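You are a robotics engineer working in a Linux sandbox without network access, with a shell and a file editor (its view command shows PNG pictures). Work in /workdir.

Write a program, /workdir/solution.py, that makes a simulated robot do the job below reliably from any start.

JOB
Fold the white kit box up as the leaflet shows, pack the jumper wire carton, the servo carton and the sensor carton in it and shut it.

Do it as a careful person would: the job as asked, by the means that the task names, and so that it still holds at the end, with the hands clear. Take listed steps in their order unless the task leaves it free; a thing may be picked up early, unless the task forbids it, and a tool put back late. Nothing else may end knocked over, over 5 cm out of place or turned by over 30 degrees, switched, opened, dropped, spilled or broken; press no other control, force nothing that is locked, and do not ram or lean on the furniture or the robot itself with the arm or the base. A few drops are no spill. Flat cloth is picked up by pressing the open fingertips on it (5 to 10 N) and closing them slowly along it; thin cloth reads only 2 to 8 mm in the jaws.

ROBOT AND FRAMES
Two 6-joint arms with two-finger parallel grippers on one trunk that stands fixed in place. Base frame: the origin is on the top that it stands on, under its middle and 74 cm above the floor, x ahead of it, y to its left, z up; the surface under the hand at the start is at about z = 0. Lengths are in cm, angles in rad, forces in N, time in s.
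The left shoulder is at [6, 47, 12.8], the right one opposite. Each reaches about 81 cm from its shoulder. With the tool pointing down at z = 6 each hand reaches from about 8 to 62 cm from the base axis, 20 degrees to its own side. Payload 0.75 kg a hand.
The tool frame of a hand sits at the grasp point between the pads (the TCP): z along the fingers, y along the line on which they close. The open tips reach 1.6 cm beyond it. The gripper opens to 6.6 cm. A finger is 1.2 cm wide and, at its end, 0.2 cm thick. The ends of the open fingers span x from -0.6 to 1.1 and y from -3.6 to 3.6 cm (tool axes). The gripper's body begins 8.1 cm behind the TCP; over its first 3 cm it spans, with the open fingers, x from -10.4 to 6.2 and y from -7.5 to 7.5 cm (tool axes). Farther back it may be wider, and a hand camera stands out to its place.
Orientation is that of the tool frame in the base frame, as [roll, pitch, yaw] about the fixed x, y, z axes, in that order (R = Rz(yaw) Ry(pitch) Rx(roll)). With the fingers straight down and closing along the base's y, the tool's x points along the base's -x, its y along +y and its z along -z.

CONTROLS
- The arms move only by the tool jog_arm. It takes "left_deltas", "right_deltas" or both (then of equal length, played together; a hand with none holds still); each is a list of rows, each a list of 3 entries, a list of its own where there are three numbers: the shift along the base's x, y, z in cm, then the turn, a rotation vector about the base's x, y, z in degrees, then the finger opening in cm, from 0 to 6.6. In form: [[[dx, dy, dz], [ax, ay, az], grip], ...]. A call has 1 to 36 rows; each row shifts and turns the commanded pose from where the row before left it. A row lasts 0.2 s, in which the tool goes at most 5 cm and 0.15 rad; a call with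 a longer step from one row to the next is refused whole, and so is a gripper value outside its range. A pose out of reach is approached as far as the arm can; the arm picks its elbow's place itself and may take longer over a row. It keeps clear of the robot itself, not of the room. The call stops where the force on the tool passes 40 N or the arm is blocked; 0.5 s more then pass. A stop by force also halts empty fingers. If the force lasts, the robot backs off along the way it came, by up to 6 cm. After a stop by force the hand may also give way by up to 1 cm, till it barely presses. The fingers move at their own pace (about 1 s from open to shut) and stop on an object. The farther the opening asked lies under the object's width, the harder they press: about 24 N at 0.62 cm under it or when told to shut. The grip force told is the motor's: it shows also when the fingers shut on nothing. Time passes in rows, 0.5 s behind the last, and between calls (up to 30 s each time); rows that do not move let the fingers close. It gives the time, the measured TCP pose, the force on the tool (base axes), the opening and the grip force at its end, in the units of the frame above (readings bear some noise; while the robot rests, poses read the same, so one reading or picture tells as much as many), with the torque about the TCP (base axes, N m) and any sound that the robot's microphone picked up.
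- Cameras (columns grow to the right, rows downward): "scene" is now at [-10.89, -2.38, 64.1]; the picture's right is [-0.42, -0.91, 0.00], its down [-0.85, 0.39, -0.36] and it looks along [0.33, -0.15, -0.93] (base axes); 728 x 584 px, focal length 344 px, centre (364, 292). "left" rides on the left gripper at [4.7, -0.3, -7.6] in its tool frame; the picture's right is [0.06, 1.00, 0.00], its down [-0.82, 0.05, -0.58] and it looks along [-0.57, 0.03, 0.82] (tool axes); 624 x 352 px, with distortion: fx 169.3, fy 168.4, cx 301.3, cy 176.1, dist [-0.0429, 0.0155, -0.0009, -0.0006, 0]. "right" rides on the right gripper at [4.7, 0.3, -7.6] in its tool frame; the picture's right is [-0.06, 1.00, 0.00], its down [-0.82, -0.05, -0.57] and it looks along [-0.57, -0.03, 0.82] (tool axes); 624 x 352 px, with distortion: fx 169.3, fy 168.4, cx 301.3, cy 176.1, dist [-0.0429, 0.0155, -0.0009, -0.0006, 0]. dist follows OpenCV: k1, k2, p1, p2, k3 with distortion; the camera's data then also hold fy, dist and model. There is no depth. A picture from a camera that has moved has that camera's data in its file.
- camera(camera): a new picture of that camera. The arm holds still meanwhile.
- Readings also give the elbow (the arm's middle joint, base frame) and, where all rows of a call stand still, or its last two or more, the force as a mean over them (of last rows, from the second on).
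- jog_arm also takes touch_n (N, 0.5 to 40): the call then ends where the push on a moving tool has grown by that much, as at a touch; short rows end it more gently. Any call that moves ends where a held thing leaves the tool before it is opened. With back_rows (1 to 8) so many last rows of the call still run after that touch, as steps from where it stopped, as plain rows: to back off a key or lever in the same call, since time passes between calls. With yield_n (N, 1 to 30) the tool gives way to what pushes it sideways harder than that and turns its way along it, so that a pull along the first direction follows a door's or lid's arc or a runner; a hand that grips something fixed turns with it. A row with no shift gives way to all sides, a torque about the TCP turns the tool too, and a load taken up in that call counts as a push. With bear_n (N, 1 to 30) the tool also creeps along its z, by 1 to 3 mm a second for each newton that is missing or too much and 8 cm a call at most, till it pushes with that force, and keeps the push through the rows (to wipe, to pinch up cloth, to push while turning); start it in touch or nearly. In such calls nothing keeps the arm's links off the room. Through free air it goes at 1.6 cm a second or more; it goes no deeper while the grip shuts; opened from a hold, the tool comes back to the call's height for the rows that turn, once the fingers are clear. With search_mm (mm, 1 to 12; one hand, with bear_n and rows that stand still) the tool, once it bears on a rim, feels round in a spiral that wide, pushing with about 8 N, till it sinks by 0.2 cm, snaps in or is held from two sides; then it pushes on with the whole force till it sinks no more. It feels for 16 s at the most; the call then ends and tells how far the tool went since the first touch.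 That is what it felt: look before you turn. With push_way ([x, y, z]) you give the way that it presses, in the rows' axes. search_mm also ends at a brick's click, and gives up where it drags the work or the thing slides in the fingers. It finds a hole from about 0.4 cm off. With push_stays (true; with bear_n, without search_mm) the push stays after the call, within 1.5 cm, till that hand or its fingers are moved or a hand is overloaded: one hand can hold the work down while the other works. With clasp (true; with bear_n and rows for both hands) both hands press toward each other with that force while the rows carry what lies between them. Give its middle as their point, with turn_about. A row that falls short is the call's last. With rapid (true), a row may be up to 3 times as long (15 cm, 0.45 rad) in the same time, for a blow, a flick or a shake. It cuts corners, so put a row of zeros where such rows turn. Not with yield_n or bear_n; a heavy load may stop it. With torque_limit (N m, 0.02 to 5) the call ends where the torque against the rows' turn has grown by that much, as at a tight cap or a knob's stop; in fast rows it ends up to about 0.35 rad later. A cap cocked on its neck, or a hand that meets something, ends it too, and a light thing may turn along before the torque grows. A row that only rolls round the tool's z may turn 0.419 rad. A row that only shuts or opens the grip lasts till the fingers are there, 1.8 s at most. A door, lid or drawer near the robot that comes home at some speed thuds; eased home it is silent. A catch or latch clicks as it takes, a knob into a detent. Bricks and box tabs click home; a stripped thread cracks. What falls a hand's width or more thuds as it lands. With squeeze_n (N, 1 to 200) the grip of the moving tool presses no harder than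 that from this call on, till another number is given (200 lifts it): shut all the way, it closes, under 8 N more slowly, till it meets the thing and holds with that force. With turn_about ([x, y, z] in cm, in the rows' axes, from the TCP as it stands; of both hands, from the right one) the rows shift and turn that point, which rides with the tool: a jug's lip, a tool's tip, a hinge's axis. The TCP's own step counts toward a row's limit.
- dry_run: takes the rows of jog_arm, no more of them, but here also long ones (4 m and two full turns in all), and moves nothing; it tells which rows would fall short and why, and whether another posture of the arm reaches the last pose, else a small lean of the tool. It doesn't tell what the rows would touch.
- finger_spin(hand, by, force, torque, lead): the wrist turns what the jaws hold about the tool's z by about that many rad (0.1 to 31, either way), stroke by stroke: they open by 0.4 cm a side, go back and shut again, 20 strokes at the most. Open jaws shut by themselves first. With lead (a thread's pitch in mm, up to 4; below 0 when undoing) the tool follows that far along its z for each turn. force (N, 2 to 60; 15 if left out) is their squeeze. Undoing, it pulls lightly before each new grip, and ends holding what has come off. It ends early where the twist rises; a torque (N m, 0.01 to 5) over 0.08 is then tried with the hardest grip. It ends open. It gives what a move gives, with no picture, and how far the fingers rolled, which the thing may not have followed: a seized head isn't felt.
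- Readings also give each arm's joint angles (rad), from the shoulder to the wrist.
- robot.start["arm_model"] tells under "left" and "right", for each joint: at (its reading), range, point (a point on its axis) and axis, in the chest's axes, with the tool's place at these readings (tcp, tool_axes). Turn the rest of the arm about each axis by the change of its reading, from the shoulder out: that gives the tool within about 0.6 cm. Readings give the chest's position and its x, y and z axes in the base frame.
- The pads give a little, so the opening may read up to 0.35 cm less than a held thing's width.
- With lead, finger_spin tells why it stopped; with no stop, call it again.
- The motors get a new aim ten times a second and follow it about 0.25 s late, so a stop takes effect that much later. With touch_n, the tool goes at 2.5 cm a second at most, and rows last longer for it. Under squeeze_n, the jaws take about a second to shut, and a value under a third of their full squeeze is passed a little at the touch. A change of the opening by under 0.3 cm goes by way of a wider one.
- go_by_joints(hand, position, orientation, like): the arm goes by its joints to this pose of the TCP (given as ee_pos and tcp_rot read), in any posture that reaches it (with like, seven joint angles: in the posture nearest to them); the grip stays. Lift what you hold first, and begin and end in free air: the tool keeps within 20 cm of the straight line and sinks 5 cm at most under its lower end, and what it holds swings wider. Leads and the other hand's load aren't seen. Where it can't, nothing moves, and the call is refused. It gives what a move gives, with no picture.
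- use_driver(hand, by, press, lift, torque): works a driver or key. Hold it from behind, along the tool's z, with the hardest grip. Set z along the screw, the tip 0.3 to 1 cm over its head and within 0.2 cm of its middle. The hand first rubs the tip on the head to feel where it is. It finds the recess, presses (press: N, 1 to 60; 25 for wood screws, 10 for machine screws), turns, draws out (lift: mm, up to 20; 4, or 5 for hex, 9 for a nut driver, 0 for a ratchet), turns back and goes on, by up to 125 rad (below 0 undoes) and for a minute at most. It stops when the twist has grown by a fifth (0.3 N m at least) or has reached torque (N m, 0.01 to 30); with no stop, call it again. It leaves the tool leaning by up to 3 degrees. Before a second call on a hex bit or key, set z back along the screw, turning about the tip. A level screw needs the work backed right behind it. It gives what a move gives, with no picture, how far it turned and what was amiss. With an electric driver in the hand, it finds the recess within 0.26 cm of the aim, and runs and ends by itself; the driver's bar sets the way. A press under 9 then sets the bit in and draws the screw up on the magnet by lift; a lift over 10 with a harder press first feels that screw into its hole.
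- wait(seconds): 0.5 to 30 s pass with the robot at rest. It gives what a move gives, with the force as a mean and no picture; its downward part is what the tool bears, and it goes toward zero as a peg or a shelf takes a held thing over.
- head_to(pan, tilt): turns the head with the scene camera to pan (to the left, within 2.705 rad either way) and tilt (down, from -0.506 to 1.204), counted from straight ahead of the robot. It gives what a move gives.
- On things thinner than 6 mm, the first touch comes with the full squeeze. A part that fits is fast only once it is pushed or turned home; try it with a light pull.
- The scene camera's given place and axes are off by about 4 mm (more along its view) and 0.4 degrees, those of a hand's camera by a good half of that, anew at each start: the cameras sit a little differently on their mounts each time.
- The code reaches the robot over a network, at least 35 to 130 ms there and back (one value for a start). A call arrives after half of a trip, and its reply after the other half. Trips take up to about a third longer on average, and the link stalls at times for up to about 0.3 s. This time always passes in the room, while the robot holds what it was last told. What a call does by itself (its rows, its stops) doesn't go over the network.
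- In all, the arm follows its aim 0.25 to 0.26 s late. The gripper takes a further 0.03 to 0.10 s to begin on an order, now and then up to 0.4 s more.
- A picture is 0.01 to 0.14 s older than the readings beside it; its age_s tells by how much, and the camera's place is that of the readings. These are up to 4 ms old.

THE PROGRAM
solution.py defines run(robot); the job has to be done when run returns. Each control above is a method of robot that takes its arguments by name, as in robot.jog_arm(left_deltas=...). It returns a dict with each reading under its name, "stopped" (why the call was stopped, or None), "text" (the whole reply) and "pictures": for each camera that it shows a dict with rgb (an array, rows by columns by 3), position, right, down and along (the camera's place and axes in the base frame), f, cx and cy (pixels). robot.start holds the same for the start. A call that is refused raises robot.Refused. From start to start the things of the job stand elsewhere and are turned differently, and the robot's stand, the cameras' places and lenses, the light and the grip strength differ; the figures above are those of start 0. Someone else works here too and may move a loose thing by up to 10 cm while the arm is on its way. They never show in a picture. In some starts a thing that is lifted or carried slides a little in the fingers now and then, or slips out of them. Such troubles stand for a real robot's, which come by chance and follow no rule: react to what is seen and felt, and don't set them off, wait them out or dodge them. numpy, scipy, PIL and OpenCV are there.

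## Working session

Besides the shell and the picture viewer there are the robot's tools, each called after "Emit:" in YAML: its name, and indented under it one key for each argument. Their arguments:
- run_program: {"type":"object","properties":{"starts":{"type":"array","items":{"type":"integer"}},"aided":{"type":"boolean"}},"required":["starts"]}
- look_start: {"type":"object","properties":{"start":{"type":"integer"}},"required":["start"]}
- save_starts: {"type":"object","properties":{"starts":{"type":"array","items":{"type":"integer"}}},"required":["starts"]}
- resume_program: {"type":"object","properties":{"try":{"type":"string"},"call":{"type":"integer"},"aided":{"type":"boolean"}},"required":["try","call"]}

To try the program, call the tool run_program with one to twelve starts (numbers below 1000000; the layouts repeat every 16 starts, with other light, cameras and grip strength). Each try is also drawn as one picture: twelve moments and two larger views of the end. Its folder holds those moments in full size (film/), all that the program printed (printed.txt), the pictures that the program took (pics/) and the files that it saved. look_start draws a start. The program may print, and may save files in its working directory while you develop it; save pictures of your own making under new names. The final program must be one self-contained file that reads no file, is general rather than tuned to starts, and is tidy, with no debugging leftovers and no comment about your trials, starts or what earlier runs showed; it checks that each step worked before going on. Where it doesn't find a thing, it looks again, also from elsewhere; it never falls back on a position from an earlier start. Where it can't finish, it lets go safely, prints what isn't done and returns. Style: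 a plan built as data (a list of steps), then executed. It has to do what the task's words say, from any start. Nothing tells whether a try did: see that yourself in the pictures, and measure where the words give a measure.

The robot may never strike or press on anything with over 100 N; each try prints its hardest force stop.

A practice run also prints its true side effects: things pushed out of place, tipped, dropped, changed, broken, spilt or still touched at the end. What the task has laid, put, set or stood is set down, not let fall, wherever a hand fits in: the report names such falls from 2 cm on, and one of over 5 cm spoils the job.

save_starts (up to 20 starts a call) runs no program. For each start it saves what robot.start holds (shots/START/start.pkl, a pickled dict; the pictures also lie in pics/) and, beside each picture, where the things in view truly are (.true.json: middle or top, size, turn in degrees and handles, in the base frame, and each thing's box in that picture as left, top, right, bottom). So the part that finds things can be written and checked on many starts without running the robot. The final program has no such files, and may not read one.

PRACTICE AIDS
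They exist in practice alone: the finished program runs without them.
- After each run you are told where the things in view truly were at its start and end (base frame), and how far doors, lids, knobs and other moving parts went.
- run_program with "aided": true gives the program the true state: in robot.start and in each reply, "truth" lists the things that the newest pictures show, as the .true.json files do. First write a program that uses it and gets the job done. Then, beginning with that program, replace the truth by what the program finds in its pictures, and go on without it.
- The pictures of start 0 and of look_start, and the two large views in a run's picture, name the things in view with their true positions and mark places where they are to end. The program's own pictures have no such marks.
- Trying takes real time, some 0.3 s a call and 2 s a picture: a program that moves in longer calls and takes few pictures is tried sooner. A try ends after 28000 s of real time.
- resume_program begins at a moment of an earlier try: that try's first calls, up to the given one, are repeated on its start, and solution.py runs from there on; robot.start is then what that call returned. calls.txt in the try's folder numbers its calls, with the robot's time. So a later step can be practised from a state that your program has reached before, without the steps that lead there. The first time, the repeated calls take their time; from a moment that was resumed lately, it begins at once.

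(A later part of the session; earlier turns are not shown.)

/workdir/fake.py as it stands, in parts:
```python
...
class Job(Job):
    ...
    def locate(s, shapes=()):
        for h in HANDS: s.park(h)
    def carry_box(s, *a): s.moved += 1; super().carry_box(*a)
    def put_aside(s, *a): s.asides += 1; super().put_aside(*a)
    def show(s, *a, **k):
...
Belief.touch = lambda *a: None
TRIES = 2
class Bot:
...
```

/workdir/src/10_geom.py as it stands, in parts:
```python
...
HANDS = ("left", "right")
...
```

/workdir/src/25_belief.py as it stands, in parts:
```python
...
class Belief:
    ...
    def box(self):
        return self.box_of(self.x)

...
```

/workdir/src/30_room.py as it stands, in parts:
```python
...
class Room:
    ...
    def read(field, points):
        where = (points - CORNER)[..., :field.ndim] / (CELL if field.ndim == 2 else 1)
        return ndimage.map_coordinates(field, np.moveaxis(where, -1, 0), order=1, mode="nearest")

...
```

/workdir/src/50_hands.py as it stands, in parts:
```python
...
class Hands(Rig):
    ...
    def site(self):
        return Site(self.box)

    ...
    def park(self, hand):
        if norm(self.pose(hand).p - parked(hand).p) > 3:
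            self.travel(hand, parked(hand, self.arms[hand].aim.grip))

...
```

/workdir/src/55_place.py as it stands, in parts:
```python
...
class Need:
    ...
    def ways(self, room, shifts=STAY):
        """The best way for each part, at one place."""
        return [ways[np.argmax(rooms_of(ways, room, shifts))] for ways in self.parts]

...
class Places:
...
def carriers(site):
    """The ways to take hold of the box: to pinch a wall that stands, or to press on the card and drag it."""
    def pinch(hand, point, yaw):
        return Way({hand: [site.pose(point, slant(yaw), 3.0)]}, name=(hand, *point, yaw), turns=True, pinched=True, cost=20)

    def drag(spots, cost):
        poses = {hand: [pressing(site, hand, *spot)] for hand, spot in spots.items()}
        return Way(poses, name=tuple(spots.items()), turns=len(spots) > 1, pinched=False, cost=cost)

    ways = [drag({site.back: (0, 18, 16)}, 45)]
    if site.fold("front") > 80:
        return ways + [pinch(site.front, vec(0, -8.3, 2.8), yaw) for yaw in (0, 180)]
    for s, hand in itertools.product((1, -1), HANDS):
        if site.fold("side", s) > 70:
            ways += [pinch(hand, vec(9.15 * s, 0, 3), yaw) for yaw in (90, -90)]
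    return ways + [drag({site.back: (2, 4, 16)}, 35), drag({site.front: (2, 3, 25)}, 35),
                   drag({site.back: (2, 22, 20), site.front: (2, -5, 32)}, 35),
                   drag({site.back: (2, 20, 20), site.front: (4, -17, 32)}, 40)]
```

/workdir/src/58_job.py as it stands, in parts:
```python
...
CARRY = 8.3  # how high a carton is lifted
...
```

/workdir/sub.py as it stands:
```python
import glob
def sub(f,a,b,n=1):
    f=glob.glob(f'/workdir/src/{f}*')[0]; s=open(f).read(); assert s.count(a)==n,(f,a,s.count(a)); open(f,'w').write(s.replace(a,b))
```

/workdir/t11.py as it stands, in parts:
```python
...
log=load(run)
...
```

```bash
cd /workdir; python3 - <<'E'
from sub import sub
sub('55','''    ways = [drag({site.back: (0, 18, 16)}, 45)]
''','''    ways = [drag({site.back: (0, 18, 16)}, 45)] if site.box.lid_angle < 5 else []
''')
s=open('fake.py').read()
s=s.replace("""        for h in HANDS: s.park(h)
""","""        for h in HANDS: s.park(h)
        s.belief.x[:3] += RNG.normal(size=3) * (0.3, 0.3, 0.8)
""").replace("TRIES = 2","TRIES = 2; RNG = np.random.default_rng(int(os.environ.get('SEED', 0)))")
open('fake.py','w').write("import os\n"+s)
E
./mk; head -30 fake.py | cut -c1-220; OMP_NUM_THREADS=1 python3 fake.py 9 8 15 1
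```

```text
import os
"""offline kinematic run of the whole plan: python3 fake.py [-v] layouts"""
import sys, glob, pickle, time, traceback
src = "".join(l for f in sorted(glob.glob('/workdir/src/[0-9][0-9]_*.py')) for l in open(f) if not l.endswith("# REAL\n"))
exec(compile(src, 'solution', 'exec'))
np.set_printoptions(precision=1, suppress=True, linewidth=200)
ROOMS = pickle.load(open('/workdir/rooms.pkl', 'rb')); V = '-v' in sys.argv
_print = print; OUT = []
def print(*a): OUT.append(" ".join(map(str, a)))
def find_carton(view, name, base=0): return A.cartons.get(name)
class Job(Job):
    things = {}; rows = 0; moved = 0; asides = 0
    def __init__(s, robot): super().__init__(robot); globals()['A'] = s
    def begin(s):
        c, yaw, L, table, H = s.robot.layout; s.room = Room(table, H); s.belief.x[:3] = c[0], c[1], yaw; s.cartons = {n: Lying(*l) for n, l in L.items()}
        for h in HANDS: s.move({h: [parked(h)]}); s.arms[h].known = True
        for h in HANDS: s.calibrate(h)
    def call(s, control, **a): return s.reply
    def look(s, cam, shapes=(), **k):
        if shapes: s.assume(shapes[-1])
        return 1
    def view(s, cam): pass
    def bear(s, *a): pass
    def has_card(s, h): return True
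    def lean_on(s, *a): pass
    def locate(s, shapes=()):
        for h in HANDS: s.park(h)
        s.belief.x[:3] += RNG.normal(size=3) * (0.3, 0.3, 0.8)
    def carry_box(s, *a): s.moved += 1; super().carry_box(*a)
    def put_aside(s, *a): s.asides += 1; super().put_aside(*a)
-- 9: 10 moves 2 asides 784s cpu 63s The box is folded, packed and shut.
-- 8: 9 moves 3 asides 811s cpu 57s The box is folded, packed and shut.
-- 15: 11 moves 1 asides 833s cpu 70s The box is folded, packed and shut.
-- 1: 13 moves 1 asides 828s cpu 60s The box is folded, packed and shut.
```

```bash
cd /workdir
(SEED=1 OMP_NUM_THREADS=1 nice python3 fake.py 0 2 3 4 5 6 7 10 11 12 13 14 > fake1.txt 2>&1 &)
```

```text
(no output)
```

Emit:
run_program:
  starts: [32,33,35,36,39,40,41,42,43,44,46,47]
  aided: true

```text
start 32: the program ran to its end; ended at 1253 s after 499 calls; force stops 1, the hardest at 43 N; side effects: none; picture: runs/073_start32/film.png
truly, at the start (base frame, cm): white kit box middle [19.4, 6.6, 0.2], turned 23.0 degrees; jumper wire carton middle [11.9, -18.2, 0.9], turned -110.0 degrees; white kit box inside top [19.3, 6.7, 0.3], turned 23.0 degrees; servo carton middle [0.5, -18.0, 1.0], turned -83.0 degrees; sensor carton middle [7.7, -30.9, 1.0], turned -67.0 degrees; white kit box front wall middle [23.9, -3.7, 0.2], turned to -0.0 degrees (shut 90.0, open 0.0); white kit box wall top middle [25.0, -6.4, 0.2], turned to -0.0 degrees (shut 90.0, open 0.0); white kit box right front ear middle [34.6, 0.9, 0.2], turned to -0.0 degrees (shut 90.0, open 0.0); white kit box inner wall middle [26.1, -9.0, 0.2], turned to -0.0 degrees (shut 90.0, open 0.0); white kit box right side middle [30.1, 11.3, 0.2], turned to 0.0 degrees (shut 90.0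, open 0.0); label printer power button middle [48.1, -40.2, 8.3], slid to -0.0 (shut 0.0, open 0.2); white kit box left front ear middle [13.1, -8.4, 0.2], turned to -0.0 degrees (shut 90.0, open 0.0); white kit box left side middle [8.6, 1.9, 0.2], turned to 0.0 degrees (shut 90.0, open 0.0); white kit box back wall middle [14.9, 16.9, 0.2], turned to -0.0 degrees (shut 90.0, open 0.0); white kit box right back ear middle [25.6, 21.5, 0.2], turned to 0.0 degrees (shut 90.0, open 0.0); box leaflet middle [44.9, 23.8, 13.3], turned -84.0 degrees
truly, at the end (base frame, cm): white kit box middle [21.4, -8.7, 0.2], turned 2.0 degrees; white kit box inside top [21.4, -8.6, 0.3], turned 2.0 degrees; label printer power button middle [48.1, -40.2, 8.3], slid to -0.0 (shut 0.0, open 0.2); white kit box wall top middle [21.8, -17.1, 5.2], turned to 94.2 degrees (shut 90.0, open 0.0); white kit box front wall middle [21.8, -17.4, 2.7], turned to 89.5 degrees (shut 90.0, open 0.0); box leaflet middle [44.9, 23.8, 13.3], turned -84.0 degrees; white kit box inner wall middle [21.8, -16.7, 2.7], turned to 85.0 degrees (shut 90.0, open 0.0); white kit box lid flap middle [21.7, -16.3, 2.7], turned to 85.8 degrees (shut 90.0, open 0.0); label printer middle [56.9, -37.0, 6.5], turned -92.0 degrees; white kit box lid middle [21.4, -8.0, 5.0], turned to 94.0 degrees (shut 90.0, open 0.0); white kit box left side middle [12.3, -9.1, 2.7], turned to 90.0 degrees (shut 90.0, open 0.0); white kit box left lid wing middle [12.7, -8.7, 3.0], turned to 89.1 degrees (shut 90.0, open 0.0); white kit box right side middle [30.6, -8.4, 2.7], turned to 90.0 degrees (shut 90.0, open 0.0); white kit box right lid wing middle [29.8, -8.0, 3.1], turned to 100.5 degrees (shut 90.0, open 0.0)
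truly, parts that move: white kit box front wall turns from 90 (shut) to 0 (open) degrees: -0 at the start, -0.1 to 90.6 on the way, 89.5 at the end; white kit box wall top turns from 90 (shut) to 0 (open) degrees: -0 at the start, -0.7 to 97 on the way, 94.2 at the end; white kit box right front ear turns from 90 (shut) to 0 (open) degrees: -0 at the start, -76.9 to 151 on the way, 89.6 at the end; white kit box inner wall turns from 90 (shut) to 0 (open) degrees: -0 at the start, -0.9 to 110.3 on the way, 85 at the end; white kit box right side turns from 90 (shut) to 0 (open) degrees: 0 at the start, 0 to 160.4 on the way, 90 at the end; label printer power button slides from 0 (shut) to 2 (open) mm: -0 at the start, -0 to -0 on the way, -0 at the end; white kit box left front ear turns from 90 (shut) to 0 (open) degrees: -0 at the start, -73.9 to 149.9 on the way, 89.6 at the end; white kit box left side turns from 90 (shut) to 0 (open) degrees: 0 at the start, 0 to 159.4 on the way, 90 at the end

start 33: the program ran to its end; ended at 1444 s after 590 calls; force stops 2, the hardest at 45 N; side effects: none; picture: runs/073_start33/film.png
truly, at the start (base frame, cm): white kit box middle [12.0, -20.1, 0.2], turned -157.0 degrees; jumper wire carton middle [14.5, 23.1, 0.9], turned -7.0 degrees; white kit box inside top [12.1, -20.2, 0.3], turned -157.0 degrees; servo carton middle [21.1, 3.2, 1.0], turned -105.0 degrees; sensor carton middle [13.0, 10.6, 1.0], turned 10.0 degrees; white kit box left front ear middle [18.5, -5.2, 0.2], turned to -0.0 degrees (shut 90.0, open 0.0); white kit box left back ear middle [27.1, -25.9, 0.2], turned to 0.0 degrees (shut 90.0, open 0.0); white kit box left side middle [22.8, -15.6, 0.2], turned to 0.0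 degrees (shut 90.0, open 0.0); white kit box left lid wing middle [30.4, -36.5, 0.2], turned to 0.0 degrees (shut 90.0, open 0.0); white kit box back wall middle [16.3, -30.4, 0.2], turned to -0.0 degrees (shut 90.0, open 0.0); white kit box lid middle [20.4, -40.3, 0.2], turned to 0.0 degrees (shut 90.0, open 0.0); white kit box wall top middle [6.6, -7.0, 0.2], turned to -0.0 degrees (shut 90.0, open 0.0); white kit box front wall middle [7.7, -9.7, 0.2], turned to -0.0 degrees (shut 90.0, open 0.0); white kit box inner wall middle [5.5, -4.4, 0.2], turned to -0.0 degrees (shut 90.0, open 0.0); white kit box lid flap middle [24.3, -49.8, 0.2], turned to 0.0 degrees (shut 90.0, open 0.0); white kit box right back ear middle [5.5, -34.9, 0.2], turned to 0.0 degrees (shut 90.0, open 0.0)
truly, at the end (base frame, cm): white kit box middle [20.3, 7.9, 0.2], turned -177.0 degrees; white kit box inside top [20.3, 7.7, 0.3], turned -177.0 degrees; white kit box wall top middle [19.9, 16.2, 5.2], turned to 94.8 degrees (shut 90.0, open 0.0); white kit box front wall middle [19.9, 16.6, 2.7], turned to 89.5 degrees (shut 90.0, open 0.0); white kit box inner wall middle [19.9, 15.8, 2.7], turned to 84.3 degrees (shut 90.0, open 0.0); white kit box lid flap middle [19.9, 15.4, 2.6], turned to 85.4 degrees (shut 90.0, open 0.0); white kit box lid middle [20.3, 7.2, 5.0], turned to 94.4 degrees (shut 90.0, open 0.0); white kit box left side middle [29.4, 8.4, 2.7], turned to 90.1 degrees (shut 90.0, open 0.0)
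truly, parts that move: white kit box left front ear turns from 90 (shut) to 0 (open) degrees: -0 at the start, -74.5 to 149.9 on the way, 89.6 at the end; white kit box left back ear turns from 90 (shut) to 0 (open) degrees: 0 at the start, -74.4 to 150.6 on the way, 89.5 at the end; white kit box left side turns from 90 (shut) to 0 (open) degrees: 0 at the start, 0 to 159.6 on the way, 90.1 at the end; white kit box left lid wing turns from 90 (shut) to 0 (open) degrees: 0 at the start, 0 to 167.7 on the way, 100.4 at the end; white kit box back wall turns from 90 (shut) to 0 (open) degrees: -0 at the start, -1.6 to 90.5 on the way, 87.7 at the end; white kit box lid turns from 90 (shut) to 0 (open) degrees: 0 at the start, -0.5 to 94.4 on the way, 94.4 at the end; white kit box wall top turns from 90 (shut) to 0 (open) degrees: -0 at the start, -0.8 to 97.9 on the way, 94.8 at the end; white kit box front wall turns from 90 (shut) to 0 (open) degrees: -0 at the start, -0.1 to 90.5 on the way, 89.5 at the end

start 35: the program ran to its end; ended at 1522 s after 604 calls; force stops 1, the hardest at 55 N; side effects: none; picture: runs/073_start35/film.png
truly, at the start (base frame, cm): white kit box middle [2.7, 16.0, 0.2], turned -1.0 degrees; jumper wire carton middle [12.3, -14.5, 0.9], turned 128.0 degrees; white kit box inside top [2.8, 16.1, 0.3], turned -1.0 degrees; servo carton middle [1.5, -11.5, 1.0], turned 18.0 degrees; sensor carton middle [26.1, 2.4, 1.0], turned -97.0 degrees; label printer power button middle [43.1, -35.2, 8.3], slid to -0.0 (shut 0.0, open 0.2); label printer middle [51.9, -32.0, 6.5], turned -92.0 degrees; white kit box right lid wing middle [13.6, 38.1, 0.2], turned to 0.0 degrees (shut 90.0, open 0.0); tape dispenser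 middle [57.5, 65.0, 3.6], turned -87.0 degrees; white kit box right back ear middle [14.6, 27.0, 0.2], turned to 0.0 degrees (shut 90.0, open 0.0); white kit box lid middle [3.0, 37.9, 0.2], turned to 0.0 degrees (shut 90.0, open 0.0); box leaflet middle [44.7, 7.4, 13.3], turned -84.0 degrees; white kit box right side middle [14.5, 15.9, 0.2], turned to 0.0 degrees (shut 90.0, open 0.0)
truly, at the end (base frame, cm): white kit box middle [26.1, -45.5, 0.2], turned 4.0 degrees; jumper wire carton middle [22.7, -44.8, 1.2], turned 95.0 degrees; white kit box inside top [26.1, -45.3, 0.3], turned 4.0 degrees; servo carton middle [29.2, -41.7, 1.3], turned 94.0 degrees; sensor carton middle [29.4, -48.4, 1.3], turned -87.0 degrees; white kit box wall top middle [26.7, -53.8, 5.2], turned to 93.9 degrees (shut 90.0, open 0.0); white kit box left side middle [17.0, -46.1, 2.7], turned to 89.8 degrees (shut 90.0, open 0.0); white kit box left back ear middle [19.2, -37.4, 2.7], turned to 85.0 degrees (shut 90.0, open 0.0); white kit box inner wall middle [26.7, -53.5, 2.7], turned to 85.3 degrees (shut 90.0, open 0.0); white kit box front wall middle [26.7, -54.2, 2.7], turned to 89.5 degrees (shut 90.0, open 0.0); white kit box right back ear middle [31.8, -36.6, 2.7], turned to 86.0 degrees (shut 90.0, open 0.0); white kit box right side middle [35.2, -44.9, 2.7], turned to 90.0 degrees (shut 90.0, open 0.0); white kit box back wall middle [25.4, -34.4, 0.7], turned to 12.1 degrees (shut 90.0, open 0.0); white kit box left lid wing middle [16.2, -24.9, 5.5], turned to 94.9 degrees (shut 90.0, open 0.0); white kit box lid middle [24.7, -24.1, 3.5], turned to 4.2 degrees (shut 90.0, open 0.0); white kit box right lid wing middle [33.0, -23.7, 5.5], turned to 99.7 degrees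 (shut 90.0, open 0.0)
truly, parts that move: label printer power button slides from 0 (shut) to 2 (open) mm: -0 at the start, -0 to -0 on the way, -0 at the end; white kit box right lid wing turns from 90 (shut) to 0 (open) degrees: 0 at the start, 0 to 166.3 on the way, 99.7 at the end; white kit box right back ear turns from 90 (shut) to 0 (open) degrees: 0 at the start, -68.7 to 150.9 on the way, 86 at the end; white kit box lid turns from 90 (shut) to 0 (open) degrees: 0 at the start, -3.9 to 20.2 on the way, 4.2 at the end; white kit box right side turns from 90 (shut) to 0 (open) degrees: 0 at the start, 0 to 157.8 on the way, 90 at the end; white kit box back wall turns from 90 (shut) to 0 (open) degrees: -0 at the start, -0.8 to 33.2 on the way, 12.1 at the end; white kit box left lid wing turns from 90 (shut) to 0 (open) degrees: 0 at the start, 0 to 167.9 on the way, 94.9 at the end; white kit box left back ear turns from 90 (shut) to 0 (open) degrees: 0 at the start, -67.6 to 151.6 on the way, 85 at the end

start 36: the program ran to its end; ended at 1344 s after 516 calls; force stops 2, the hardest at 47 N; side effects: none; picture: runs/073_start36/film.png
truly, at the start (base frame, cm): white kit box middle [11.0, -17.4, 0.2], turned 172.0 degrees; jumper wire carton middle [14.4, 15.8, 0.9], turned -82.0 degrees; white kit box inside top [11.0, -17.6, 0.3], turned 172.0 degrees; servo carton middle [23.2, 10.0, 1.0], turned -98.0 degrees; sensor carton middle [0.9, 11.0, 1.0], turned 93.0 degrees; white kit box left side middle [22.6, -19.1, 0.2], turned to 0.0 degrees (shut 90.0, open 0.0); white kit box left back ear middle [21.0, -30.1, 0.2], turned to 0.0 degrees (shut 90.0, open 0.0); white kit box left front ear middle [24.2, -7.9, 0.2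], turned to -0.0 degrees (shut 90.0, open 0.0); white kit box inner wall middle [13.4, -0.6, 0.2], turned to -0.0 degrees (shut 90.0, open 0.0); white kit box wall top middle [13.0, -3.4, 0.2], turned to -0.0 degrees (shut 90.0, open 0.0); white kit box left lid wing middle [18.4, -40.9, 0.2], turned to 0.0 degrees (shut 90.0, open 0.0); white kit box front wall middle [12.6, -6.3, 0.2], turned to -0.0 degrees (shut 90.0, open 0.0); white kit box back wall middle [9.4, -28.5, 0.2], turned to -0.0 degrees (shut 90.0, open 0.0); white kit box lid middle [7.9, -39.1, 0.2], turned to 0.0 degrees (shut 90.0, open 0.0); white kit box right front ear middle [1.0, -4.6, 0.2], turned to -0.0 degrees (shut 90.0, open 0.0); white kit box right side middle [-0.6, -15.7, 0.2], turned to 0.0 degrees (shut 90.0, open 0.0)
truly, at the end (base frame, cm): white kit box middle [19.1, 5.6, 0.2], turned -174.0 degrees; white kit box inside top [19.1, 5.4, 0.3], turned -174.0 degrees; white kit box wall top middle [18.2, 13.9, 5.2], turned to 94.8 degrees (shut 90.0, open 0.0); white kit box front wall middle [18.2, 14.2, 2.7], turned to 89.5 degrees (shut 90.0, open 0.0); white kit box inner wall middle [18.2, 13.5, 2.7], turned to 84.3 degrees (shut 90.0, open 0.0); white kit box lid flap middle [18.3, 13.1, 2.7], turned to 85.9 degrees (shut 90.0, open 0.0)
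truly, parts that move: white kit box left side turns from 90 (shut) to 0 (open) degrees: 0 at the start, 0 to 160.1 on the way, 90.3 at the end; white kit box left back ear turns from 90 (shut) to 0 (open) degrees: 0 at the start, -75.8 to 152.4 on the way, 90.1 at the end; white kit box left front ear turns from 90 (shut) to 0 (open) degrees: -0 at the start, -75.9 to 151.2 on the way, 89.6 at the end; white kit box inner wall turns from 90 (shut) to 0 (open) degrees: -0 at the start, -0.6 to 113.3 on the way, 84.3 at the end; white kit box wall top turns from 90 (shut) to 0 (open) degrees: -0 at the start, -0.2 to 98.3 on the way, 94.8 at the end; white kit box left lid wing turns from 90 (shut) to 0 (open) degrees: 0 at the start, 0 to 167.7 on the way, 94.3 at the end; white kit box front wall turns from 90 (shut) to 0 (open) degrees: -0 at the start, -0.3 to 90.6 on the way, 89.5 at the end; white kit box back wall turns from 90 (shut) to 0 (open) degrees: -0 at the start, -2 to 90.5 on the way, 87.7 at the end

start 39: the program ran to its end; ended at 1124 s after 422 calls; force stops 0; side effects: none; picture: runs/073_start39/film.png
truly, at the start (base frame, cm): white kit box middle [17.9, 11.6, 0.2], turned 4.0 degrees; jumper wire carton middle [17.7, -15.2, 0.9], turned -75.0 degrees; white kit box inside top [17.9, 11.8, 0.3], turned 4.0 degrees; servo carton middle [28.2, -17.9, 1.0], turned 138.0 degrees; sensor carton middle [1.0, -11.7, 1.0], turned 171.0 degrees; white kit box right side middle [29.6, 12.4, 0.2], turned to 0.0 degrees (shut 90.0, open 0.0); box leaflet middle [52.1, 13.6, 13.3], turned -103.0 degrees; white kit box right front ear middle [30.4, 1.2, 0.2], turned to -0.0 degrees (shut 90.0, open 0.0); white kit box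 right back ear middle [28.9, 23.5, 0.2], turned to 0.0 degrees (shut 90.0, open 0.0); label printer middle [56.9, -37.0, 6.5], turned -92.0 degrees; white kit box front wall middle [18.7, 0.4, 0.2], turned to -0.0 degrees (shut 90.0, open 0.0); white kit box back wall middle [17.2, 22.8, 0.2], turned to -0.0 degrees (shut 90.0, open 0.0); white kit box wall top middle [18.9, -2.5, 0.2], turned to -0.0 degrees (shut 90.0, open 0.0); white kit box inner wall middle [19.1, -5.3, 0.2], turned to -0.0 degrees (shut 90.0, open 0.0); white kit box right lid wing middle [27.1, 34.5, 0.2], turned to 0.0 degrees (shut 90.0, open 0.0); white kit box left side middle [6.2, 10.8, 0.2], turned to 0.0 degrees (shut 90.0, open 0.0)
truly, at the end (base frame, cm): white kit box middle [21.5, -7.7, 0.2], turned -4.0 degrees; white kit box inside top [21.5, -7.5, 0.3], turned -4.0 degrees; label printer power button middle [48.1, -40.2, 8.3], slid to -0.0 (shut 0.0, open 0.2); white kit box wall top middle [20.9, -16.0, 5.2], turned to 94.8 degrees (shut 90.0, open 0.0); white kit box front wall middle [20.9, -16.3, 2.7], turned to 89.5 degrees (shut 90.0, open 0.0); white kit box inner wall middle [20.9, -15.6, 2.7], turned to 84.3 degrees (shut 90.0, open 0.0); white kit box lid flap middle [20.9, -15.2, 2.8], turned to 86.1 degrees (shut 90.0, open 0.0); label printer middle [56.9, -37.0, 6.5], turned -92.0 degrees; white kit box lid middle [21.6, -7.0, 5.1], turned to 93.7 degrees (shut 90.0, open 0.0); white kit box right side middle [30.6, -8.4, 2.7], turned to 90.1 degrees (shut 90.0, open 0.0); white kit box left lid wing middle [13.2, -6.6, 3.1], turned to 100.9 degrees (shut 90.0, open 0.0); white kit box left side middle [12.4, -7.0, 2.7], turned to 90.0 degrees (shut 90.0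, open 0.0)
truly, parts that move: white kit box right side turns from 90 (shut) to 0 (open) degrees: 0 at the start, 0 to 160.4 on the way, 90.1 at the end; white kit box right front ear turns from 90 (shut) to 0 (open) degrees: -0 at the start, -77 to 149.8 on the way, 89.6 at the end; white kit box right back ear turns from 90 (shut) to 0 (open) degrees: 0 at the start, -77 to 151.4 on the way, 89.5 at the end; white kit box front wall turns from 90 (shut) to 0 (open) degrees: -0 at the start, -0.1 to 90.5 on the way, 89.5 at the end; white kit box back wall turns from 90 (shut) to 0 (open) degrees: -0 at the start, -1.9 to 90.5 on the way, 87.7 at the end; white kit box wall top turns from 90 (shut) to 0 (open) degrees: -0 at the start, -0.2 to 97.1 on the way, 94.8 at the end; white kit box inner wall turns from 90 (shut) to 0 (open) degrees: -0 at the start, -1.3 to 111.3 on the way, 84.3 at the end; white kit box right lid wing turns from 90 (shut) to 0 (open) degrees: 0 at the start, 0 to 170.3 on the way, 98.1 at the end

start 40: the program ran to its end; ended at 1337 s after 526 calls; force stops 2, the hardest at 47 N; side effects: none; picture: runs/073_start40/film.png
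truly, at the start (base frame, cm): white kit box middle [16.2, 4.1, 0.2], turned 2.0 degrees; jumper wire carton middle [15.5, -23.6, 0.9], turned 105.0 degrees; white kit box inside top [16.2, 4.2, 0.3], turned 2.0 degrees; servo carton middle [3.6, -19.5, 1.0], turned -101.0 degrees; sensor carton middle [27.7, -23.2, 1.0], turned 96.0 degrees; label printer power button middle [48.1, -40.2, 8.3], slid to -0.0 (shut 0.0, open 0.2); label printer middle [56.9, -37.0, 6.5], turned -92.0 degrees; eighth socket switch middle [68.6, 43.5, 33.7], turned to 7.0 degrees (shut -7.0, open 7.0); box leaflet middle [44.0, 20.5, 13.3], turned -102.0 degrees; white kit box right lid wing middle [25.9, 26.8, 0.2], turned to 0.0 degrees (shut 90.0, open 0.0); tape dispenser middle [62.5, 60.0, 3.6], turned -87.0 degrees; white kit box lid flap middle [14.8, 36.2, 0.2], turned to 0.0 degrees (shut 90.0, open 0.0); white kit box lid middle [15.2, 26.0, 0.2], turned to -0.0 degrees (shut 90.0, open 0.0); white kit box right back ear middle [27.4, 15.7, 0.2], turned to 0.0 degrees (shut 90.0, open 0.0); white kit box inner wall middle [16.9, -12.9, 0.2], turned to 0.0 degrees (shut 90.0, open 0.0); white kit box right front ear middle [28.3, -6.7, 0.2], turned to -0.0 degrees (shut 90.0, open 0.0)
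truly, at the end (base frame, cm): white kit box inside top [18.5, -11.3, 0.3], turned 3.0 degrees; label printer power button middle [48.1, -40.2, 8.3], slid to -0.0 (shut 0.0, open 0.2); white kit box wall top middle [18.9, -19.8, 5.2], turned to 94.0 degrees (shut 90.0, open 0.0); white kit box front wall middle [18.9, -20.2, 2.7], turned to 89.5 degrees (shut 90.0, open 0.0); white kit box inner wall middle [18.9, -19.5, 2.7], turned to 85.2 degrees (shut 90.0, open 0.0); white kit box lid flap middle [18.9, -19.0, 2.9], turned to 86.4 degrees (shut 90.0, open 0.0); box leaflet middle [44.0, 20.5, 13.3], turned -102.0 degrees; white kit box lid middle [18.5, -10.8, 5.1], turned to 93.3 degrees (shut 90.0, open 0.0); label printer middle [56.9, -37.0, 6.5], turned -92.0 degrees; white kit box right lid wing middle [26.9, -10.7, 3.1], turned to 97.6 degrees (shut 90.0, open 0.0); white kit box right side middle [27.7, -11.1, 2.7], turned to 89.8 degrees (shut 90.0, open 0.0); white kit box left lid wing middle [10.1, -11.5, 3.1], turned to 97.1 degrees (shut 90.0, open 0.0); white kit box left side middle [9.4, -11.9, 2.7], turned to 89.9 degrees (shut 90.0, open 0.0)
truly, parts that move: label printer power button slides from 0 (shut) to 2 (open) mm: -0 at the start, -0 to -0 on the way, -0 at the end; eighth socket switch turns from -7 (shut) to 7 (open) degrees: 7 at the start, 7 to 7 on the way, 7 at the end; white kit box right lid wing turns from 90 (shut) to 0 (open) degrees: 0 at the start, 0 to 168.6 on the way, 97.6 at the end; white kit box lid flap turns from 90 (shut) to 0 (open) degrees: 0 at the start, 0 to 128.1 on the way, 86.4 at the end; white kit box lid turns from 90 (shut) to 0 (open) degrees: -0 at the start, -0.6 to 93.8 on the way, 93.3 at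 the end; white kit box right back ear turns from 90 (shut) to 0 (open) degrees: 0 at the start, -58 to 150 on the way, 89.5 at the end; white kit box inner wall turns from 90 (shut) to 0 (open) degrees: 0 at the start, -1.1 to 109.7 on the way, 85.2 at the end; white kit box right front ear turns from 90 (shut) to 0 (open) degrees: -0 at the start, -58 to 147.3 on the way, 89.6 at the end

start 41: the program ran to its end; ended at 1599 s after 696 calls; force stops 1, the hardest at 40 N; side effects: none; picture: runs/073_start41/film.png
truly, at the start (base frame, cm): white kit box middle [5.8, 18.9, 0.2], turned 21.0 degrees; jumper wire carton middle [5.4, -13.5, 0.9], turned -39.0 degrees; white kit box inside top [5.8, 19.0, 0.3], turned 21.0 degrees; servo carton middle [9.8, -23.6, 1.0], turned 174.0 degrees; sensor carton middle [31.8, -8.1, 1.0], turned -96.0 degrees; box leaflet middle [36.7, 23.8, 13.3], turned -94.0 degrees; white kit box right front ear middle [20.8, 12.5, 0.2], turned to -0.0 degrees (shut 90.0, open 0.0); label printer power button middle [43.1, -35.2, 8.3], slid to -0.0 (shut 0.0, open 0.2); white kit box inner wall middle [11.9, 3.0, 0.2], turned to -0.0 degrees (shut 90.0, open 0.0); white kit box right side middle [16.8, 23.0, 0.2], turned to 0.0 degrees (shut 90.0, open 0.0); white kit box wall top middle [10.9, 5.7, 0.2], turned to -0.0 degrees (shut 90.0, open 0.0); white kit box front wall middle [9.8, 8.4, 0.2], turned to -0.0 degrees (shut 90.0, open 0.0); label printer middle [51.9, -32.0, 6.5], turned -92.0 degrees; white kit box right back ear middle [12.8, 33.5, 0.2], turned to 0.0 degrees (shut 90.0, open 0.0); white kit box left front ear middle [-1.1, 4.2, 0.2], turned to -0.0 degrees (shut 90.0, open 0.0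); white kit box back wall middle [1.8, 29.4, 0.2], turned to -0.0 degrees (shut 90.0, open 0.0)
truly, at the end (base frame, cm): white kit box middle [27.2, -42.0, 0.7], turned 15.0 degrees; jumper wire carton middle [19.7, -23.2, 1.2], turned -76.0 degrees; white kit box inside top [27.2, -41.9, 0.9], turned 15.0 degrees; servo carton middle [24.7, -19.1, 1.3], turned 105.0 degrees; sensor carton middle [26.5, -25.7, 1.3], turned 106.0 degrees; white kit box back wall middle [24.3, -31.2, 0.2], turned to 3.8 degrees (shut 90.0, open 0.0); white kit box right back ear middle [31.1, -32.2, 2.7], turned to 89.5 degrees (shut 90.0, open 0.0); white kit box left back ear middle [18.8, -35.2, 2.7], turned to 83.9 degrees (shut 90.0, open 0.0); white kit box lid middle [21.5, -20.9, 0.2], turned to -0.0 degrees (shut 90.0, open 0.0); white kit box right side middle [36.0, -39.4, 3.3], turned to 90.0 degrees (shut 90.0, open 0.0); white kit box left side middle [18.4, -44.3, 3.3], turned to 89.7 degrees (shut 90.0, open 0.0); white kit box left lid wing middle [13.3, -22.8, 2.1], turned to 99.6 degrees (shut 90.0, open 0.0); white kit box right lid wing middle [29.7, -18.3, 2.1], turned to 91.8 degrees (shut 90.0, open 0.0); white kit box inner wall middle [29.3, -49.5, 3.8], turned to 85.4 degrees (shut 90.0, open 0.0); white kit box wall top middle [29.4, -49.7, 6.3], turned to 93.8 degrees (shut 90.0, open 0.0); white kit box front wall middle [29.5, -50.2, 3.9], turned to 89.5 degrees (shut 90.0, open 0.0)
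truly, parts that move: white kit box right front ear turns from 90 (shut) to 0 (open) degrees: -0 at the start, -77.2 to 151.1 on the way, 89.6 at the end; label printer power button slides from 0 (shut) to 2 (open) mm: -0 at the start, -0 to -0 on the way, -0 at the end; white kit box inner wall turns from 90 (shut) to 0 (open) degrees: -0 at the start, -1.3 to 110.5 on the way, 85.4 at the end; white kit box right side turns from 90 (shut) to 0 (open) degrees: 0 at the start, 0 to 160.5 on the way, 90 at the end; white kit box wall top turns from 90 (shut) to 0 (open) degrees: -0 at the start, -0.1 to 96.5 on the way, 93.8 at the end; white kit box front wall turns from 90 (shut) to 0 (open) degrees: -0 at the start, -0.1 to 90.5 on the way, 89.5 at the end; white kit box right back ear turns from 90 (shut) to 0 (open) degrees: 0 at the start, -77.1 to 150.8 on the way, 89.5 at the end; white kit box left front ear turns from 90 (shut) to 0 (open) degrees: -0 at the start, -71 to 150.3 on the way, 89.6 at the end

start 42: the program ran to its end; ended at 1198 s after 451 calls; force stops 0; side effects: none; picture: runs/073_start42/film.png
truly, at the start (base frame, cm): white kit box middle [14.5, -20.1, 0.2], turned -155.0 degrees; jumper wire carton middle [1.6, 15.2, 0.9], turned -109.0 degrees; white kit box inside top [14.6, -20.2, 0.3], turned -155.0 degrees; servo carton middle [17.4, 7.2, 1.0], turned 154.0 degrees; sensor carton middle [30.9, 11.1, 1.0], turned 46.0 degrees; white kit box left back ear middle [29.8, -25.2, 0.2], turned to 0.0 degrees (shut 90.0, open 0.0); white kit box left front ear middle [20.3, -4.9, 0.2], turned to -0.0 degrees (shut 90.0, open 0.0); white kit box left lid wing middle [33.6, -35.7, 0.2], turned to 0.0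 degrees (shut 90.0, open 0.0); white kit box left side middle [25.1, -15.1, 0.2], turned to 0.0 degrees (shut 90.0, open 0.0); white kit box back wall middle [19.3, -30.2, 0.2], turned to -0.0 degrees (shut 90.0, open 0.0); white kit box lid middle [23.8, -39.9, 0.2], turned to 0.0 degrees (shut 90.0, open 0.0); white kit box front wall middle [9.7, -9.9, 0.2], turned to -0.0 degrees (shut 90.0, open 0.0); white kit box wall top middle [8.5, -7.3, 0.2], turned to -0.0 degrees (shut 90.0, open 0.0); white kit box inner wall middle [7.3, -4.7, 0.2], turned to -0.0 degrees (shut 90.0, open 0.0); white kit box lid flap middle [28.2, -49.2, 0.2], turned to 0.0 degrees (shut 90.0, open 0.0); white kit box right back ear middle [8.6, -35.2, 0.2], turned to 0.0 degrees (shut 90.0, open 0.0)
truly, at the end (base frame, cm): white kit box middle [20.0, 7.9, 0.2], turned -177.0 degrees; white kit box inside top [20.0, 7.7, 0.3], turned -177.0 degrees; white kit box wall top middle [19.6, 16.2, 5.2], turned to 94.8 degrees (shut 90.0, open 0.0); white kit box front wall middle [19.6, 16.5, 2.7], turned to 89.5 degrees (shut 90.0, open 0.0); white kit box inner wall middle [19.6, 15.8, 2.7], turned to 84.4 degrees (shut 90.0, open 0.0); white kit box lid flap middle [19.6, 15.4, 2.5], turned to 85.3 degrees (shut 90.0, open 0.0); white kit box lid middle [20.1, 7.2, 4.9], turned to 94.4 degrees (shut 90.0, open 0.0); white kit box left side middle [29.2, 8.3, 2.7], turned to 90.1 degrees (shut 90.0, open 0.0); label printer power button middle [-18.0, 35.2, 8.3], slid to -0.0 (shut 0.0, open 0.2)
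truly, parts that move: white kit box left back ear turns from 90 (shut) to 0 (open) degrees: 0 at the start, -75.9 to 151 on the way, 89.9 at the end; white kit box left front ear turns from 90 (shut) to 0 (open) degrees: -0 at the start, -76 to 149.7 on the way, 89.6 at the end; white kit box left lid wing turns from 90 (shut) to 0 (open) degrees: 0 at the start, 0 to 166.2 on the way, 96.3 at the end; white kit box left side turns from 90 (shut) to 0 (open) degrees: 0 at the start, 0 to 160.1 on the way, 90.1 at the end; white kit box back wall turns from 90 (shut) to 0 (open) degrees: -0 at the start, -1.8 to 90.5 on the way, 87.7 at the end; white kit box lid turns from 90 (shut) to 0 (open) degrees: 0 at the start, -0.7 to 94.4 on the way, 94.4 at the end; white kit box front wall turns from 90 (shut) to 0 (open) degrees: -0 at the start, -0.2 to 90.6 on the way, 89.5 at the end; white kit box wall top turns from 90 (shut) to 0 (open) degrees: -0 at the start, -0.3 to 97 on the way, 94.8 at the end

start 43: the program ran to its end; ended at 1060 s after 400 calls; force stops 0; side effects: none; picture: runs/073_start43/film.png
truly, at the start (base frame, cm): white kit box middle [21.5, -9.0, 0.2], turned 169.0 degrees; jumper wire carton middle [17.0, 19.0, 0.9], turned 63.0 degrees; white kit box inside top [21.5, -9.2, 0.3], turned 169.0 degrees; servo carton middle [33.4, 22.4, 1.0], turned -151.0 degrees; sensor carton middle [0.1, 13.8, 1.0], turned 147.0 degrees; white kit box left front ear middle [35.1, -0.2, 0.2], turned to -0.0 degrees (shut 90.0, open 0.0); white kit box left side middle [33.0, -11.2, 0.2], turned to 0.0 degrees (shut 90.0, open 0.0); white kit box front wall middle [23.6, 2.0, 0.2], turned to -0.0 degrees (shut 90.0, open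 0.0); white kit box wall top middle [24.2, 4.8, 0.2], turned to -0.0 degrees (shut 90.0, open 0.0); white kit box inner wall middle [24.7, 7.6, 0.2], turned to -0.0 degrees (shut 90.0, open 0.0); white kit box left back ear middle [30.9, -22.2, 0.2], turned to 0.0 degrees (shut 90.0, open 0.0); white kit box back wall middle [19.4, -20.0, 0.2], turned to -0.0 degrees (shut 90.0, open 0.0); white kit box right front ear middle [12.2, 4.3, 0.2], turned to -0.0 degrees (shut 90.0, open 0.0); white kit box right side middle [10.0, -6.8, 0.2], turned to 0.0 degrees (shut 90.0, open 0.0); white kit box left lid wing middle [27.8, -32.9, 0.2], turned to 0.0 degrees (shut 90.0, open 0.0); white kit box right back ear middle [7.9, -17.8, 0.2], turned to 0.0 degrees (shut 90.0, open 0.0)
truly, at the end (base frame, cm): white kit box middle [19.7, 7.7, 0.2], turned -178.0 degrees; white kit box inside top [19.7, 7.6, 0.3], turned -178.0 degrees; white kit box wall top middle [19.5, 16.1, 5.2], turned to 94.2 degrees (shut 90.0, open 0.0); white kit box front wall middle [19.4, 16.4, 2.7], turned to 89.5 degrees (shut 90.0, open 0.0); white kit box inner wall middle [19.5, 15.7, 2.7], turned to 85.0 degrees (shut 90.0, open 0.0); white kit box lid flap middle [19.5, 15.3, 2.6], turned to 85.4 degrees (shut 90.0, open 0.0); label printer power button middle [-13.0, 35.2, 8.3], slid to -0.0 (shut 0.0, open 0.2); white kit box lid middle [19.7, 7.0, 5.0], turned to 94.4 degrees (shut 90.0, open 0.0); white kit box left side middle [28.8, 8.0, 2.7], turned to 90.2 degrees (shut 90.0, open 0.0)
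truly, parts that move: white kit box left front ear turns from 90 (shut) to 0 (open) degrees: -0 at the start, -77.4 to 149.8 on the way, 89.6 at the end; white kit box left side turns from 90 (shut) to 0 (open) degrees: 0 at the start, 0 to 160.5 on the way, 90.2 at the end; white kit box front wall turns from 90 (shut) to 0 (open) degrees: -0 at the start, -0.1 to 90.5 on the way, 89.5 at the end; white kit box wall top turns from 90 (shut) to 0 (open) degrees: -0 at the start, -0 to 97.8 on the way, 94.2 at the end; white kit box inner wall turns from 90 (shut) to 0 (open) degrees: -0 at the start, -1.2 to 112.3 on the way, 85 at the end; white kit box left back ear turns from 90 (shut) to 0 (open) degrees: 0 at the start, -77.4 to 152.1 on the way, 89.5 at the end; white kit box back wall turns from 90 (shut) to 0 (open) degrees: -0 at the start, -0.7 to 90.5 on the way, 87.7 at the end; white kit box right front ear turns from 90 (shut) to 0 (open) degrees: -0 at the start, -74.3 to 149.3 on the way, 89.6 at the end

start 44: the program ran to its end; ended at 1225 s after 481 calls; force stops 1, the hardest at 49 N; side effects: none; picture: runs/073_start44/film.png
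truly, at the start (base frame, cm): white kit box middle [23.5, -13.5, 0.2], turned 177.0 degrees; jumper wire carton middle [20.2, 21.8, 0.9], turned 170.0 degrees; white kit box inside top [23.5, -13.6, 0.3], turned 177.0 degrees; servo carton middle [29.6, 11.6, 1.0], turned 106.0 degrees; sensor carton middle [-0.1, 14.7, 1.0], turned 62.0 degrees; white kit box left side middle [35.2, -14.0, 0.2], turned to 0.0 degrees (shut 90.0, open 0.0); white kit box left front ear middle [35.8, -2.8, 0.2], turned to -0.0 degrees (shut 90.0, open 0.0); white kit box front wall middle [24.1, -2.3, 0.2], turned to -0.0 degrees (shut 90.0, open 0.0); white kit box wall top middle [24.2, 0.6, 0.2], turned to -0.0 degrees (shut 90.0, open 0.0); white kit box left back ear middle [34.7, -25.2, 0.2], turned to 0.0 degrees (shut 90.0, open 0.0); white kit box inner wall middle [24.3, 3.5, 0.2], turned to -0.0 degrees (shut 90.0, open 0.0); white kit box back wall middle [23.0, -24.7, 0.2], turned to -0.0 degrees (shut 90.0, open 0.0); white kit box right side middle [11.8, -12.9, 0.2], turned to 0.0 degrees (shut 90.0, open 0.0); white kit box right front ear middle [12.4, -1.7, 0.2], turned to -0.0 degrees (shut 90.0, open 0.0); white kit box left lid wing middle [33.2, -36.2, 0.2], turned to 0.0 degrees (shut 90.0, open 0.0); white kit box right back ear middle [11.3, -24.1, 0.2], turned to 0.0 degrees (shut 90.0, open 0.0)
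truly, at the end (base frame, cm): white kit box middle [21.8, 9.0, 0.2], turned 178.0 degrees; white kit box inside top [21.8, 8.8, 0.3], turned 178.0 degrees; white kit box wall top middle [22.1, 17.4, 5.2], turned to 94.3 degrees (shut 90.0, open 0.0); white kit box front wall middle [22.1, 17.7, 2.7], turned to 89.5 degrees (shut 90.0, open 0.0); white kit box inner wall middle [22.1, 17.0, 2.7], turned to 84.9 degrees (shut 90.0, open 0.0); white kit box lid flap middle [22.1, 16.5, 2.5], turned to 85.1 degrees (shut 90.0, open 0.0); white kit box lid middle [21.7, 8.3, 4.9], turned to 94.6 degrees (shut 90.0, open 0.0); white kit box right side middle [12.6, 9.4, 2.7], turned to 90.1 degrees (shut 90.0, open 0.0); white kit box right lid wing middle [13.4, 8.9, 3.0], turned to 99.8 degrees (shut 90.0, open 0.0); white kit box left side middle [30.9, 8.6, 2.7], turned to 90.1 degrees (shut 90.0, open 0.0); label printer power button middle [-18.0, 40.2, 8.3], slid to -0.0 (shut 0.0, open 0.2)
truly, parts that move: white kit box left side turns from 90 (shut) to 0 (open) degrees: 0 at the start, 0 to 160.1 on the way, 90.1 at the end; white kit box left front ear turns from 90 (shut) to 0 (open) degrees: -0 at the start, -76 to 150.1 on the way, 89.6 at the end; white kit box front wall turns from 90 (shut) to 0 (open) degrees: -0 at the start, -0.1 to 90.5 on the way, 89.5 at the end; white kit box wall top turns from 90 (shut) to 0 (open) degrees: -0 at the start, -0 to 97.7 on the way, 94.3 at the end; white kit box left back ear turns from 90 (shut) to 0 (open) degrees: 0 at the start, -75.9 to 151 on the way, 89.5 at the end; white kit box inner wall turns from 90 (shut) to 0 (open) degrees: -0 at the start, -1 to 110.5 on the way, 84.9 at the end; white kit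 box back wall turns from 90 (shut) to 0 (open) degrees: -0 at the start, -1.6 to 90.5 on the way, 87.7 at the end; white kit box right side turns from 90 (shut) to 0 (open) degrees: 0 at the start, 0 to 159.2 on the way, 90.1 at the end

start 46: the program ran to its end; ended at 1199 s after 473 calls; force stops 1, the hardest at 44 N; side effects: none; picture: runs/073_start46/film.png
truly, at the start (base frame, cm): white kit box middle [7.4, -15.7, 0.2], turned -179.0 degrees; jumper wire carton middle [8.3, 24.8, 0.9], turned -42.0 degrees; white kit box inside top [7.4, -15.9, 0.3], turned -179.0 degrees; servo carton middle [19.3, 14.7, 1.0], turned 166.0 degrees; sensor carton middle [0.9, 11.0, 1.0], turned -106.0 degrees; white kit box left front ear middle [18.9, -4.3, 0.2], turned to -0.0 degrees (shut 90.0, open 0.0); white kit box left side middle [19.1, -15.5, 0.2], turned to 0.0 degrees (shut 90.0, open 0.0); white kit box front wall middle [7.2, -4.5, 0.2], turned to -0.0 degrees (shut 90.0, open 0.0); white kit box left back ear middle [19.3, -26.7, 0.2], turned to 0.0 degrees (shut 90.0, open 0.0); white kit box wall top middle [7.1, -1.6, 0.2], turned to -0.0 degrees (shut 90.0, open 0.0); white kit box inner wall middle [7.1, 1.2, 0.2], turned to -0.0 degrees (shut 90.0, open 0.0); white kit box back wall middle [7.6, -26.9, 0.2], turned to -0.0 degrees (shut 90.0, open 0.0); white kit box left lid wing middle [18.5, -37.8, 0.2], turned to 0.0 degrees (shut 90.0, open 0.0); white kit box right front ear middle [-4.5, -4.7, 0.2], turned to -0.0 degrees (shut 90.0, open 0.0); white kit box right side middle [-4.3, -15.9, 0.2], turned to 0.0 degrees (shut 90.0, open 0.0); white kit box lid middle [7.8, -37.6, 0.2], turned to 0.0 degrees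 (shut 90.0, open 0.0)
truly, at the end (base frame, cm): white kit box middle [19.6, 5.5, 0.2], turned -176.0 degrees; white kit box inside top [19.6, 5.3, 0.3], turned -176.0 degrees; white kit box wall top middle [18.9, 13.8, 5.2], turned to 94.8 degrees (shut 90.0, open 0.0); white kit box front wall middle [18.9, 14.2, 2.7], turned to 89.5 degrees (shut 90.0, open 0.0); white kit box inner wall middle [18.9, 13.5, 2.7], turned to 84.3 degrees (shut 90.0, open 0.0); white kit box lid flap middle [19.0, 13.0, 2.6], turned to 85.4 degrees (shut 90.0, open 0.0); white kit box lid middle [19.6, 4.8, 5.0], turned to 94.4 degrees (shut 90.0, open 0.0)
truly, parts that move: white kit box left front ear turns from 90 (shut) to 0 (open) degrees: -0 at the start, -74 to 149.6 on the way, 89.6 at the end; white kit box left side turns from 90 (shut) to 0 (open) degrees: 0 at the start, 0 to 159.5 on the way, 90.1 at the end; white kit box front wall turns from 90 (shut) to 0 (open) degrees: -0 at the start, -0.1 to 90.5 on the way, 89.5 at the end; white kit box left back ear turns from 90 (shut) to 0 (open) degrees: 0 at the start, -74 to 151.6 on the way, 89.5 at the end; white kit box wall top turns from 90 (shut) to 0 (open) degrees: -0 at the start, -0 to 97.1 on the way, 94.8 at the end; white kit box inner wall turns from 90 (shut) to 0 (open) degrees: -0 at the start, -1.2 to 110.7 on the way, 84.3 at the end; white kit box back wall turns from 90 (shut) to 0 (open) degrees: -0 at the start, -1.2 to 90.5 on the way, 87.7 at the end; white kit box left lid wing turns from 90 (shut) to 0 (open) degrees: 0 at the start, 0 to 169 on the way, 95.9 at the end

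start 47: the program ran to its end; ended at 1326 s after 494 calls; force stops 0; side effects: none; picture: runs/073_start47/film.png
truly, at the start (base frame, cm): white kit box middle [1.4, 18.8, 0.2], turned -9.0 degrees; jumper wire carton middle [16.9, -19.2, 0.9], turned 63.0 degrees; white kit box inside top [1.5, 18.9, 0.3], turned -9.0 degrees; servo carton middle [3.8, -12.8, 1.0], turned -65.0 degrees; sensor carton middle [18.1, -0.1, 1.0], turned -113.0 degrees; box leaflet middle [39.2, 32.3, 13.3], turned -104.0 degrees; white kit box right back ear middle [14.7, 28.0, 0.2], turned to 0.0 degrees (shut 90.0, open 0.0); label printer power button middle [43.1, -35.2, 8.3], slid to -0.0 (shut 0.0, open 0.2); white kit box right side middle [13.0, 16.9, 0.2], turned to 0.0 degrees (shut 90.0, open 0.0); label printer middle [51.9, -32.0, 6.5], turned -92.0 degrees; white kit box right lid wing middle [15.4, 39.1, 0.2], turned to 0.0 degrees (shut 90.0, open 0.0); white kit box right front ear middle [11.3, 5.8, 0.2], turned to -0.0 degrees (shut 90.0, open 0.0); white kit box back wall middle [3.2, 29.9, 0.2], turned to -0.0 degrees (shut 90.0, open 0.0); white kit box lid middle [4.8, 40.4, 0.2], turned to 0.0 degrees (shut 90.0, open 0.0); white kit box inner wall middle [-1.2, 2.0, 0.2], turned to -0.0 degrees (shut 90.0, open 0.0); white kit box wall top middle [-0.8, 4.8, 0.2], turned to -0.0 degrees (shut 90.0, open 0.0)
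truly, at the end (base frame, cm): white kit box inside top [19.8, -17.4, 0.3], turned 12.0 degrees; box leaflet middle [39.2, 32.3, 13.3], turned -104.0 degrees; white kit box wall top middle [21.5, -25.8, 5.2], turned to 94.3 degrees (shut 90.0, open 0.0); label printer power button middle [43.1, -35.2, 8.3], slid to -0.0 (shut 0.0, open 0.2); white kit box front wall middle [21.6, -26.1, 2.7], turned to 89.5 degrees (shut 90.0, open 0.0); white kit box inner wall middle [21.4, -25.4, 2.7], turned to 84.9 degrees (shut 90.0, open 0.0); white kit box lid flap middle [21.3, -25.0, 2.5], turned to 85.1 degrees (shut 90.0, open 0.0); white kit box lid middle [19.7, -16.9, 4.9], turned to 94.6 degrees (shut 90.0, open 0.0); white kit box left side middle [10.8, -19.5, 2.7], turned to 89.8 degrees (shut 90.0, open 0.0); white kit box left lid wing middle [11.6, -18.8, 3.0], turned to 102.9 degrees (shut 90.0, open 0.0); label printer middle [51.9, -32.0, 6.5], turned -92.0 degrees; white kit box right lid wing middle [27.9, -15.5, 3.0], turned to 100.1 degrees (shut 90.0, open 0.0); white kit box right side middle [28.8, -15.8, 2.7], turned to 90.0 degrees (shut 90.0, open 0.0); white kit box back wall middle [18.0, -9.0, 2.7], turned to 87.7 degrees (shut 90.0, open 0.0)
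truly, parts that move: white kit box right back ear turns from 90 (shut) to 0 (open) degrees: 0 at the start, -77.5 to 150.9 on the way, 89.5 at the end; label printer power button slides from 0 (shut) to 2 (open) mm: -0 at the start, -0 to -0 on the way, -0 at the end; white kit box right side turns from 90 (shut) to 0 (open) degrees: 0 at the start, 0 to 160.6 on the way, 90 at the end; white kit box right lid wing turns from 90 (shut) to 0 (open) degrees: 0 at the start, 0 to 167.2 on the way, 100.1 at the end; white kit box right front ear turns from 90 (shut) to 0 (open) degrees: -0 at the start, -77.5 to 150 on the way, 89.6 at the end; white kit box back wall turns from 90 (shut) to 0 (open) degrees: -0 at the start, -0.8 to 90.5 on the way, 87.7 at the end; white kit box lid turns from 90 (shut) to 0 (open) degrees: 0 at the start, -0.2 to 94.6 on the way, 94.6 at the end; white kit box inner wall turns from 90 (shut) to 0 (open) degrees: -0 at the start, -0.1 to 109.5 on the way, 84.9 at the end
```

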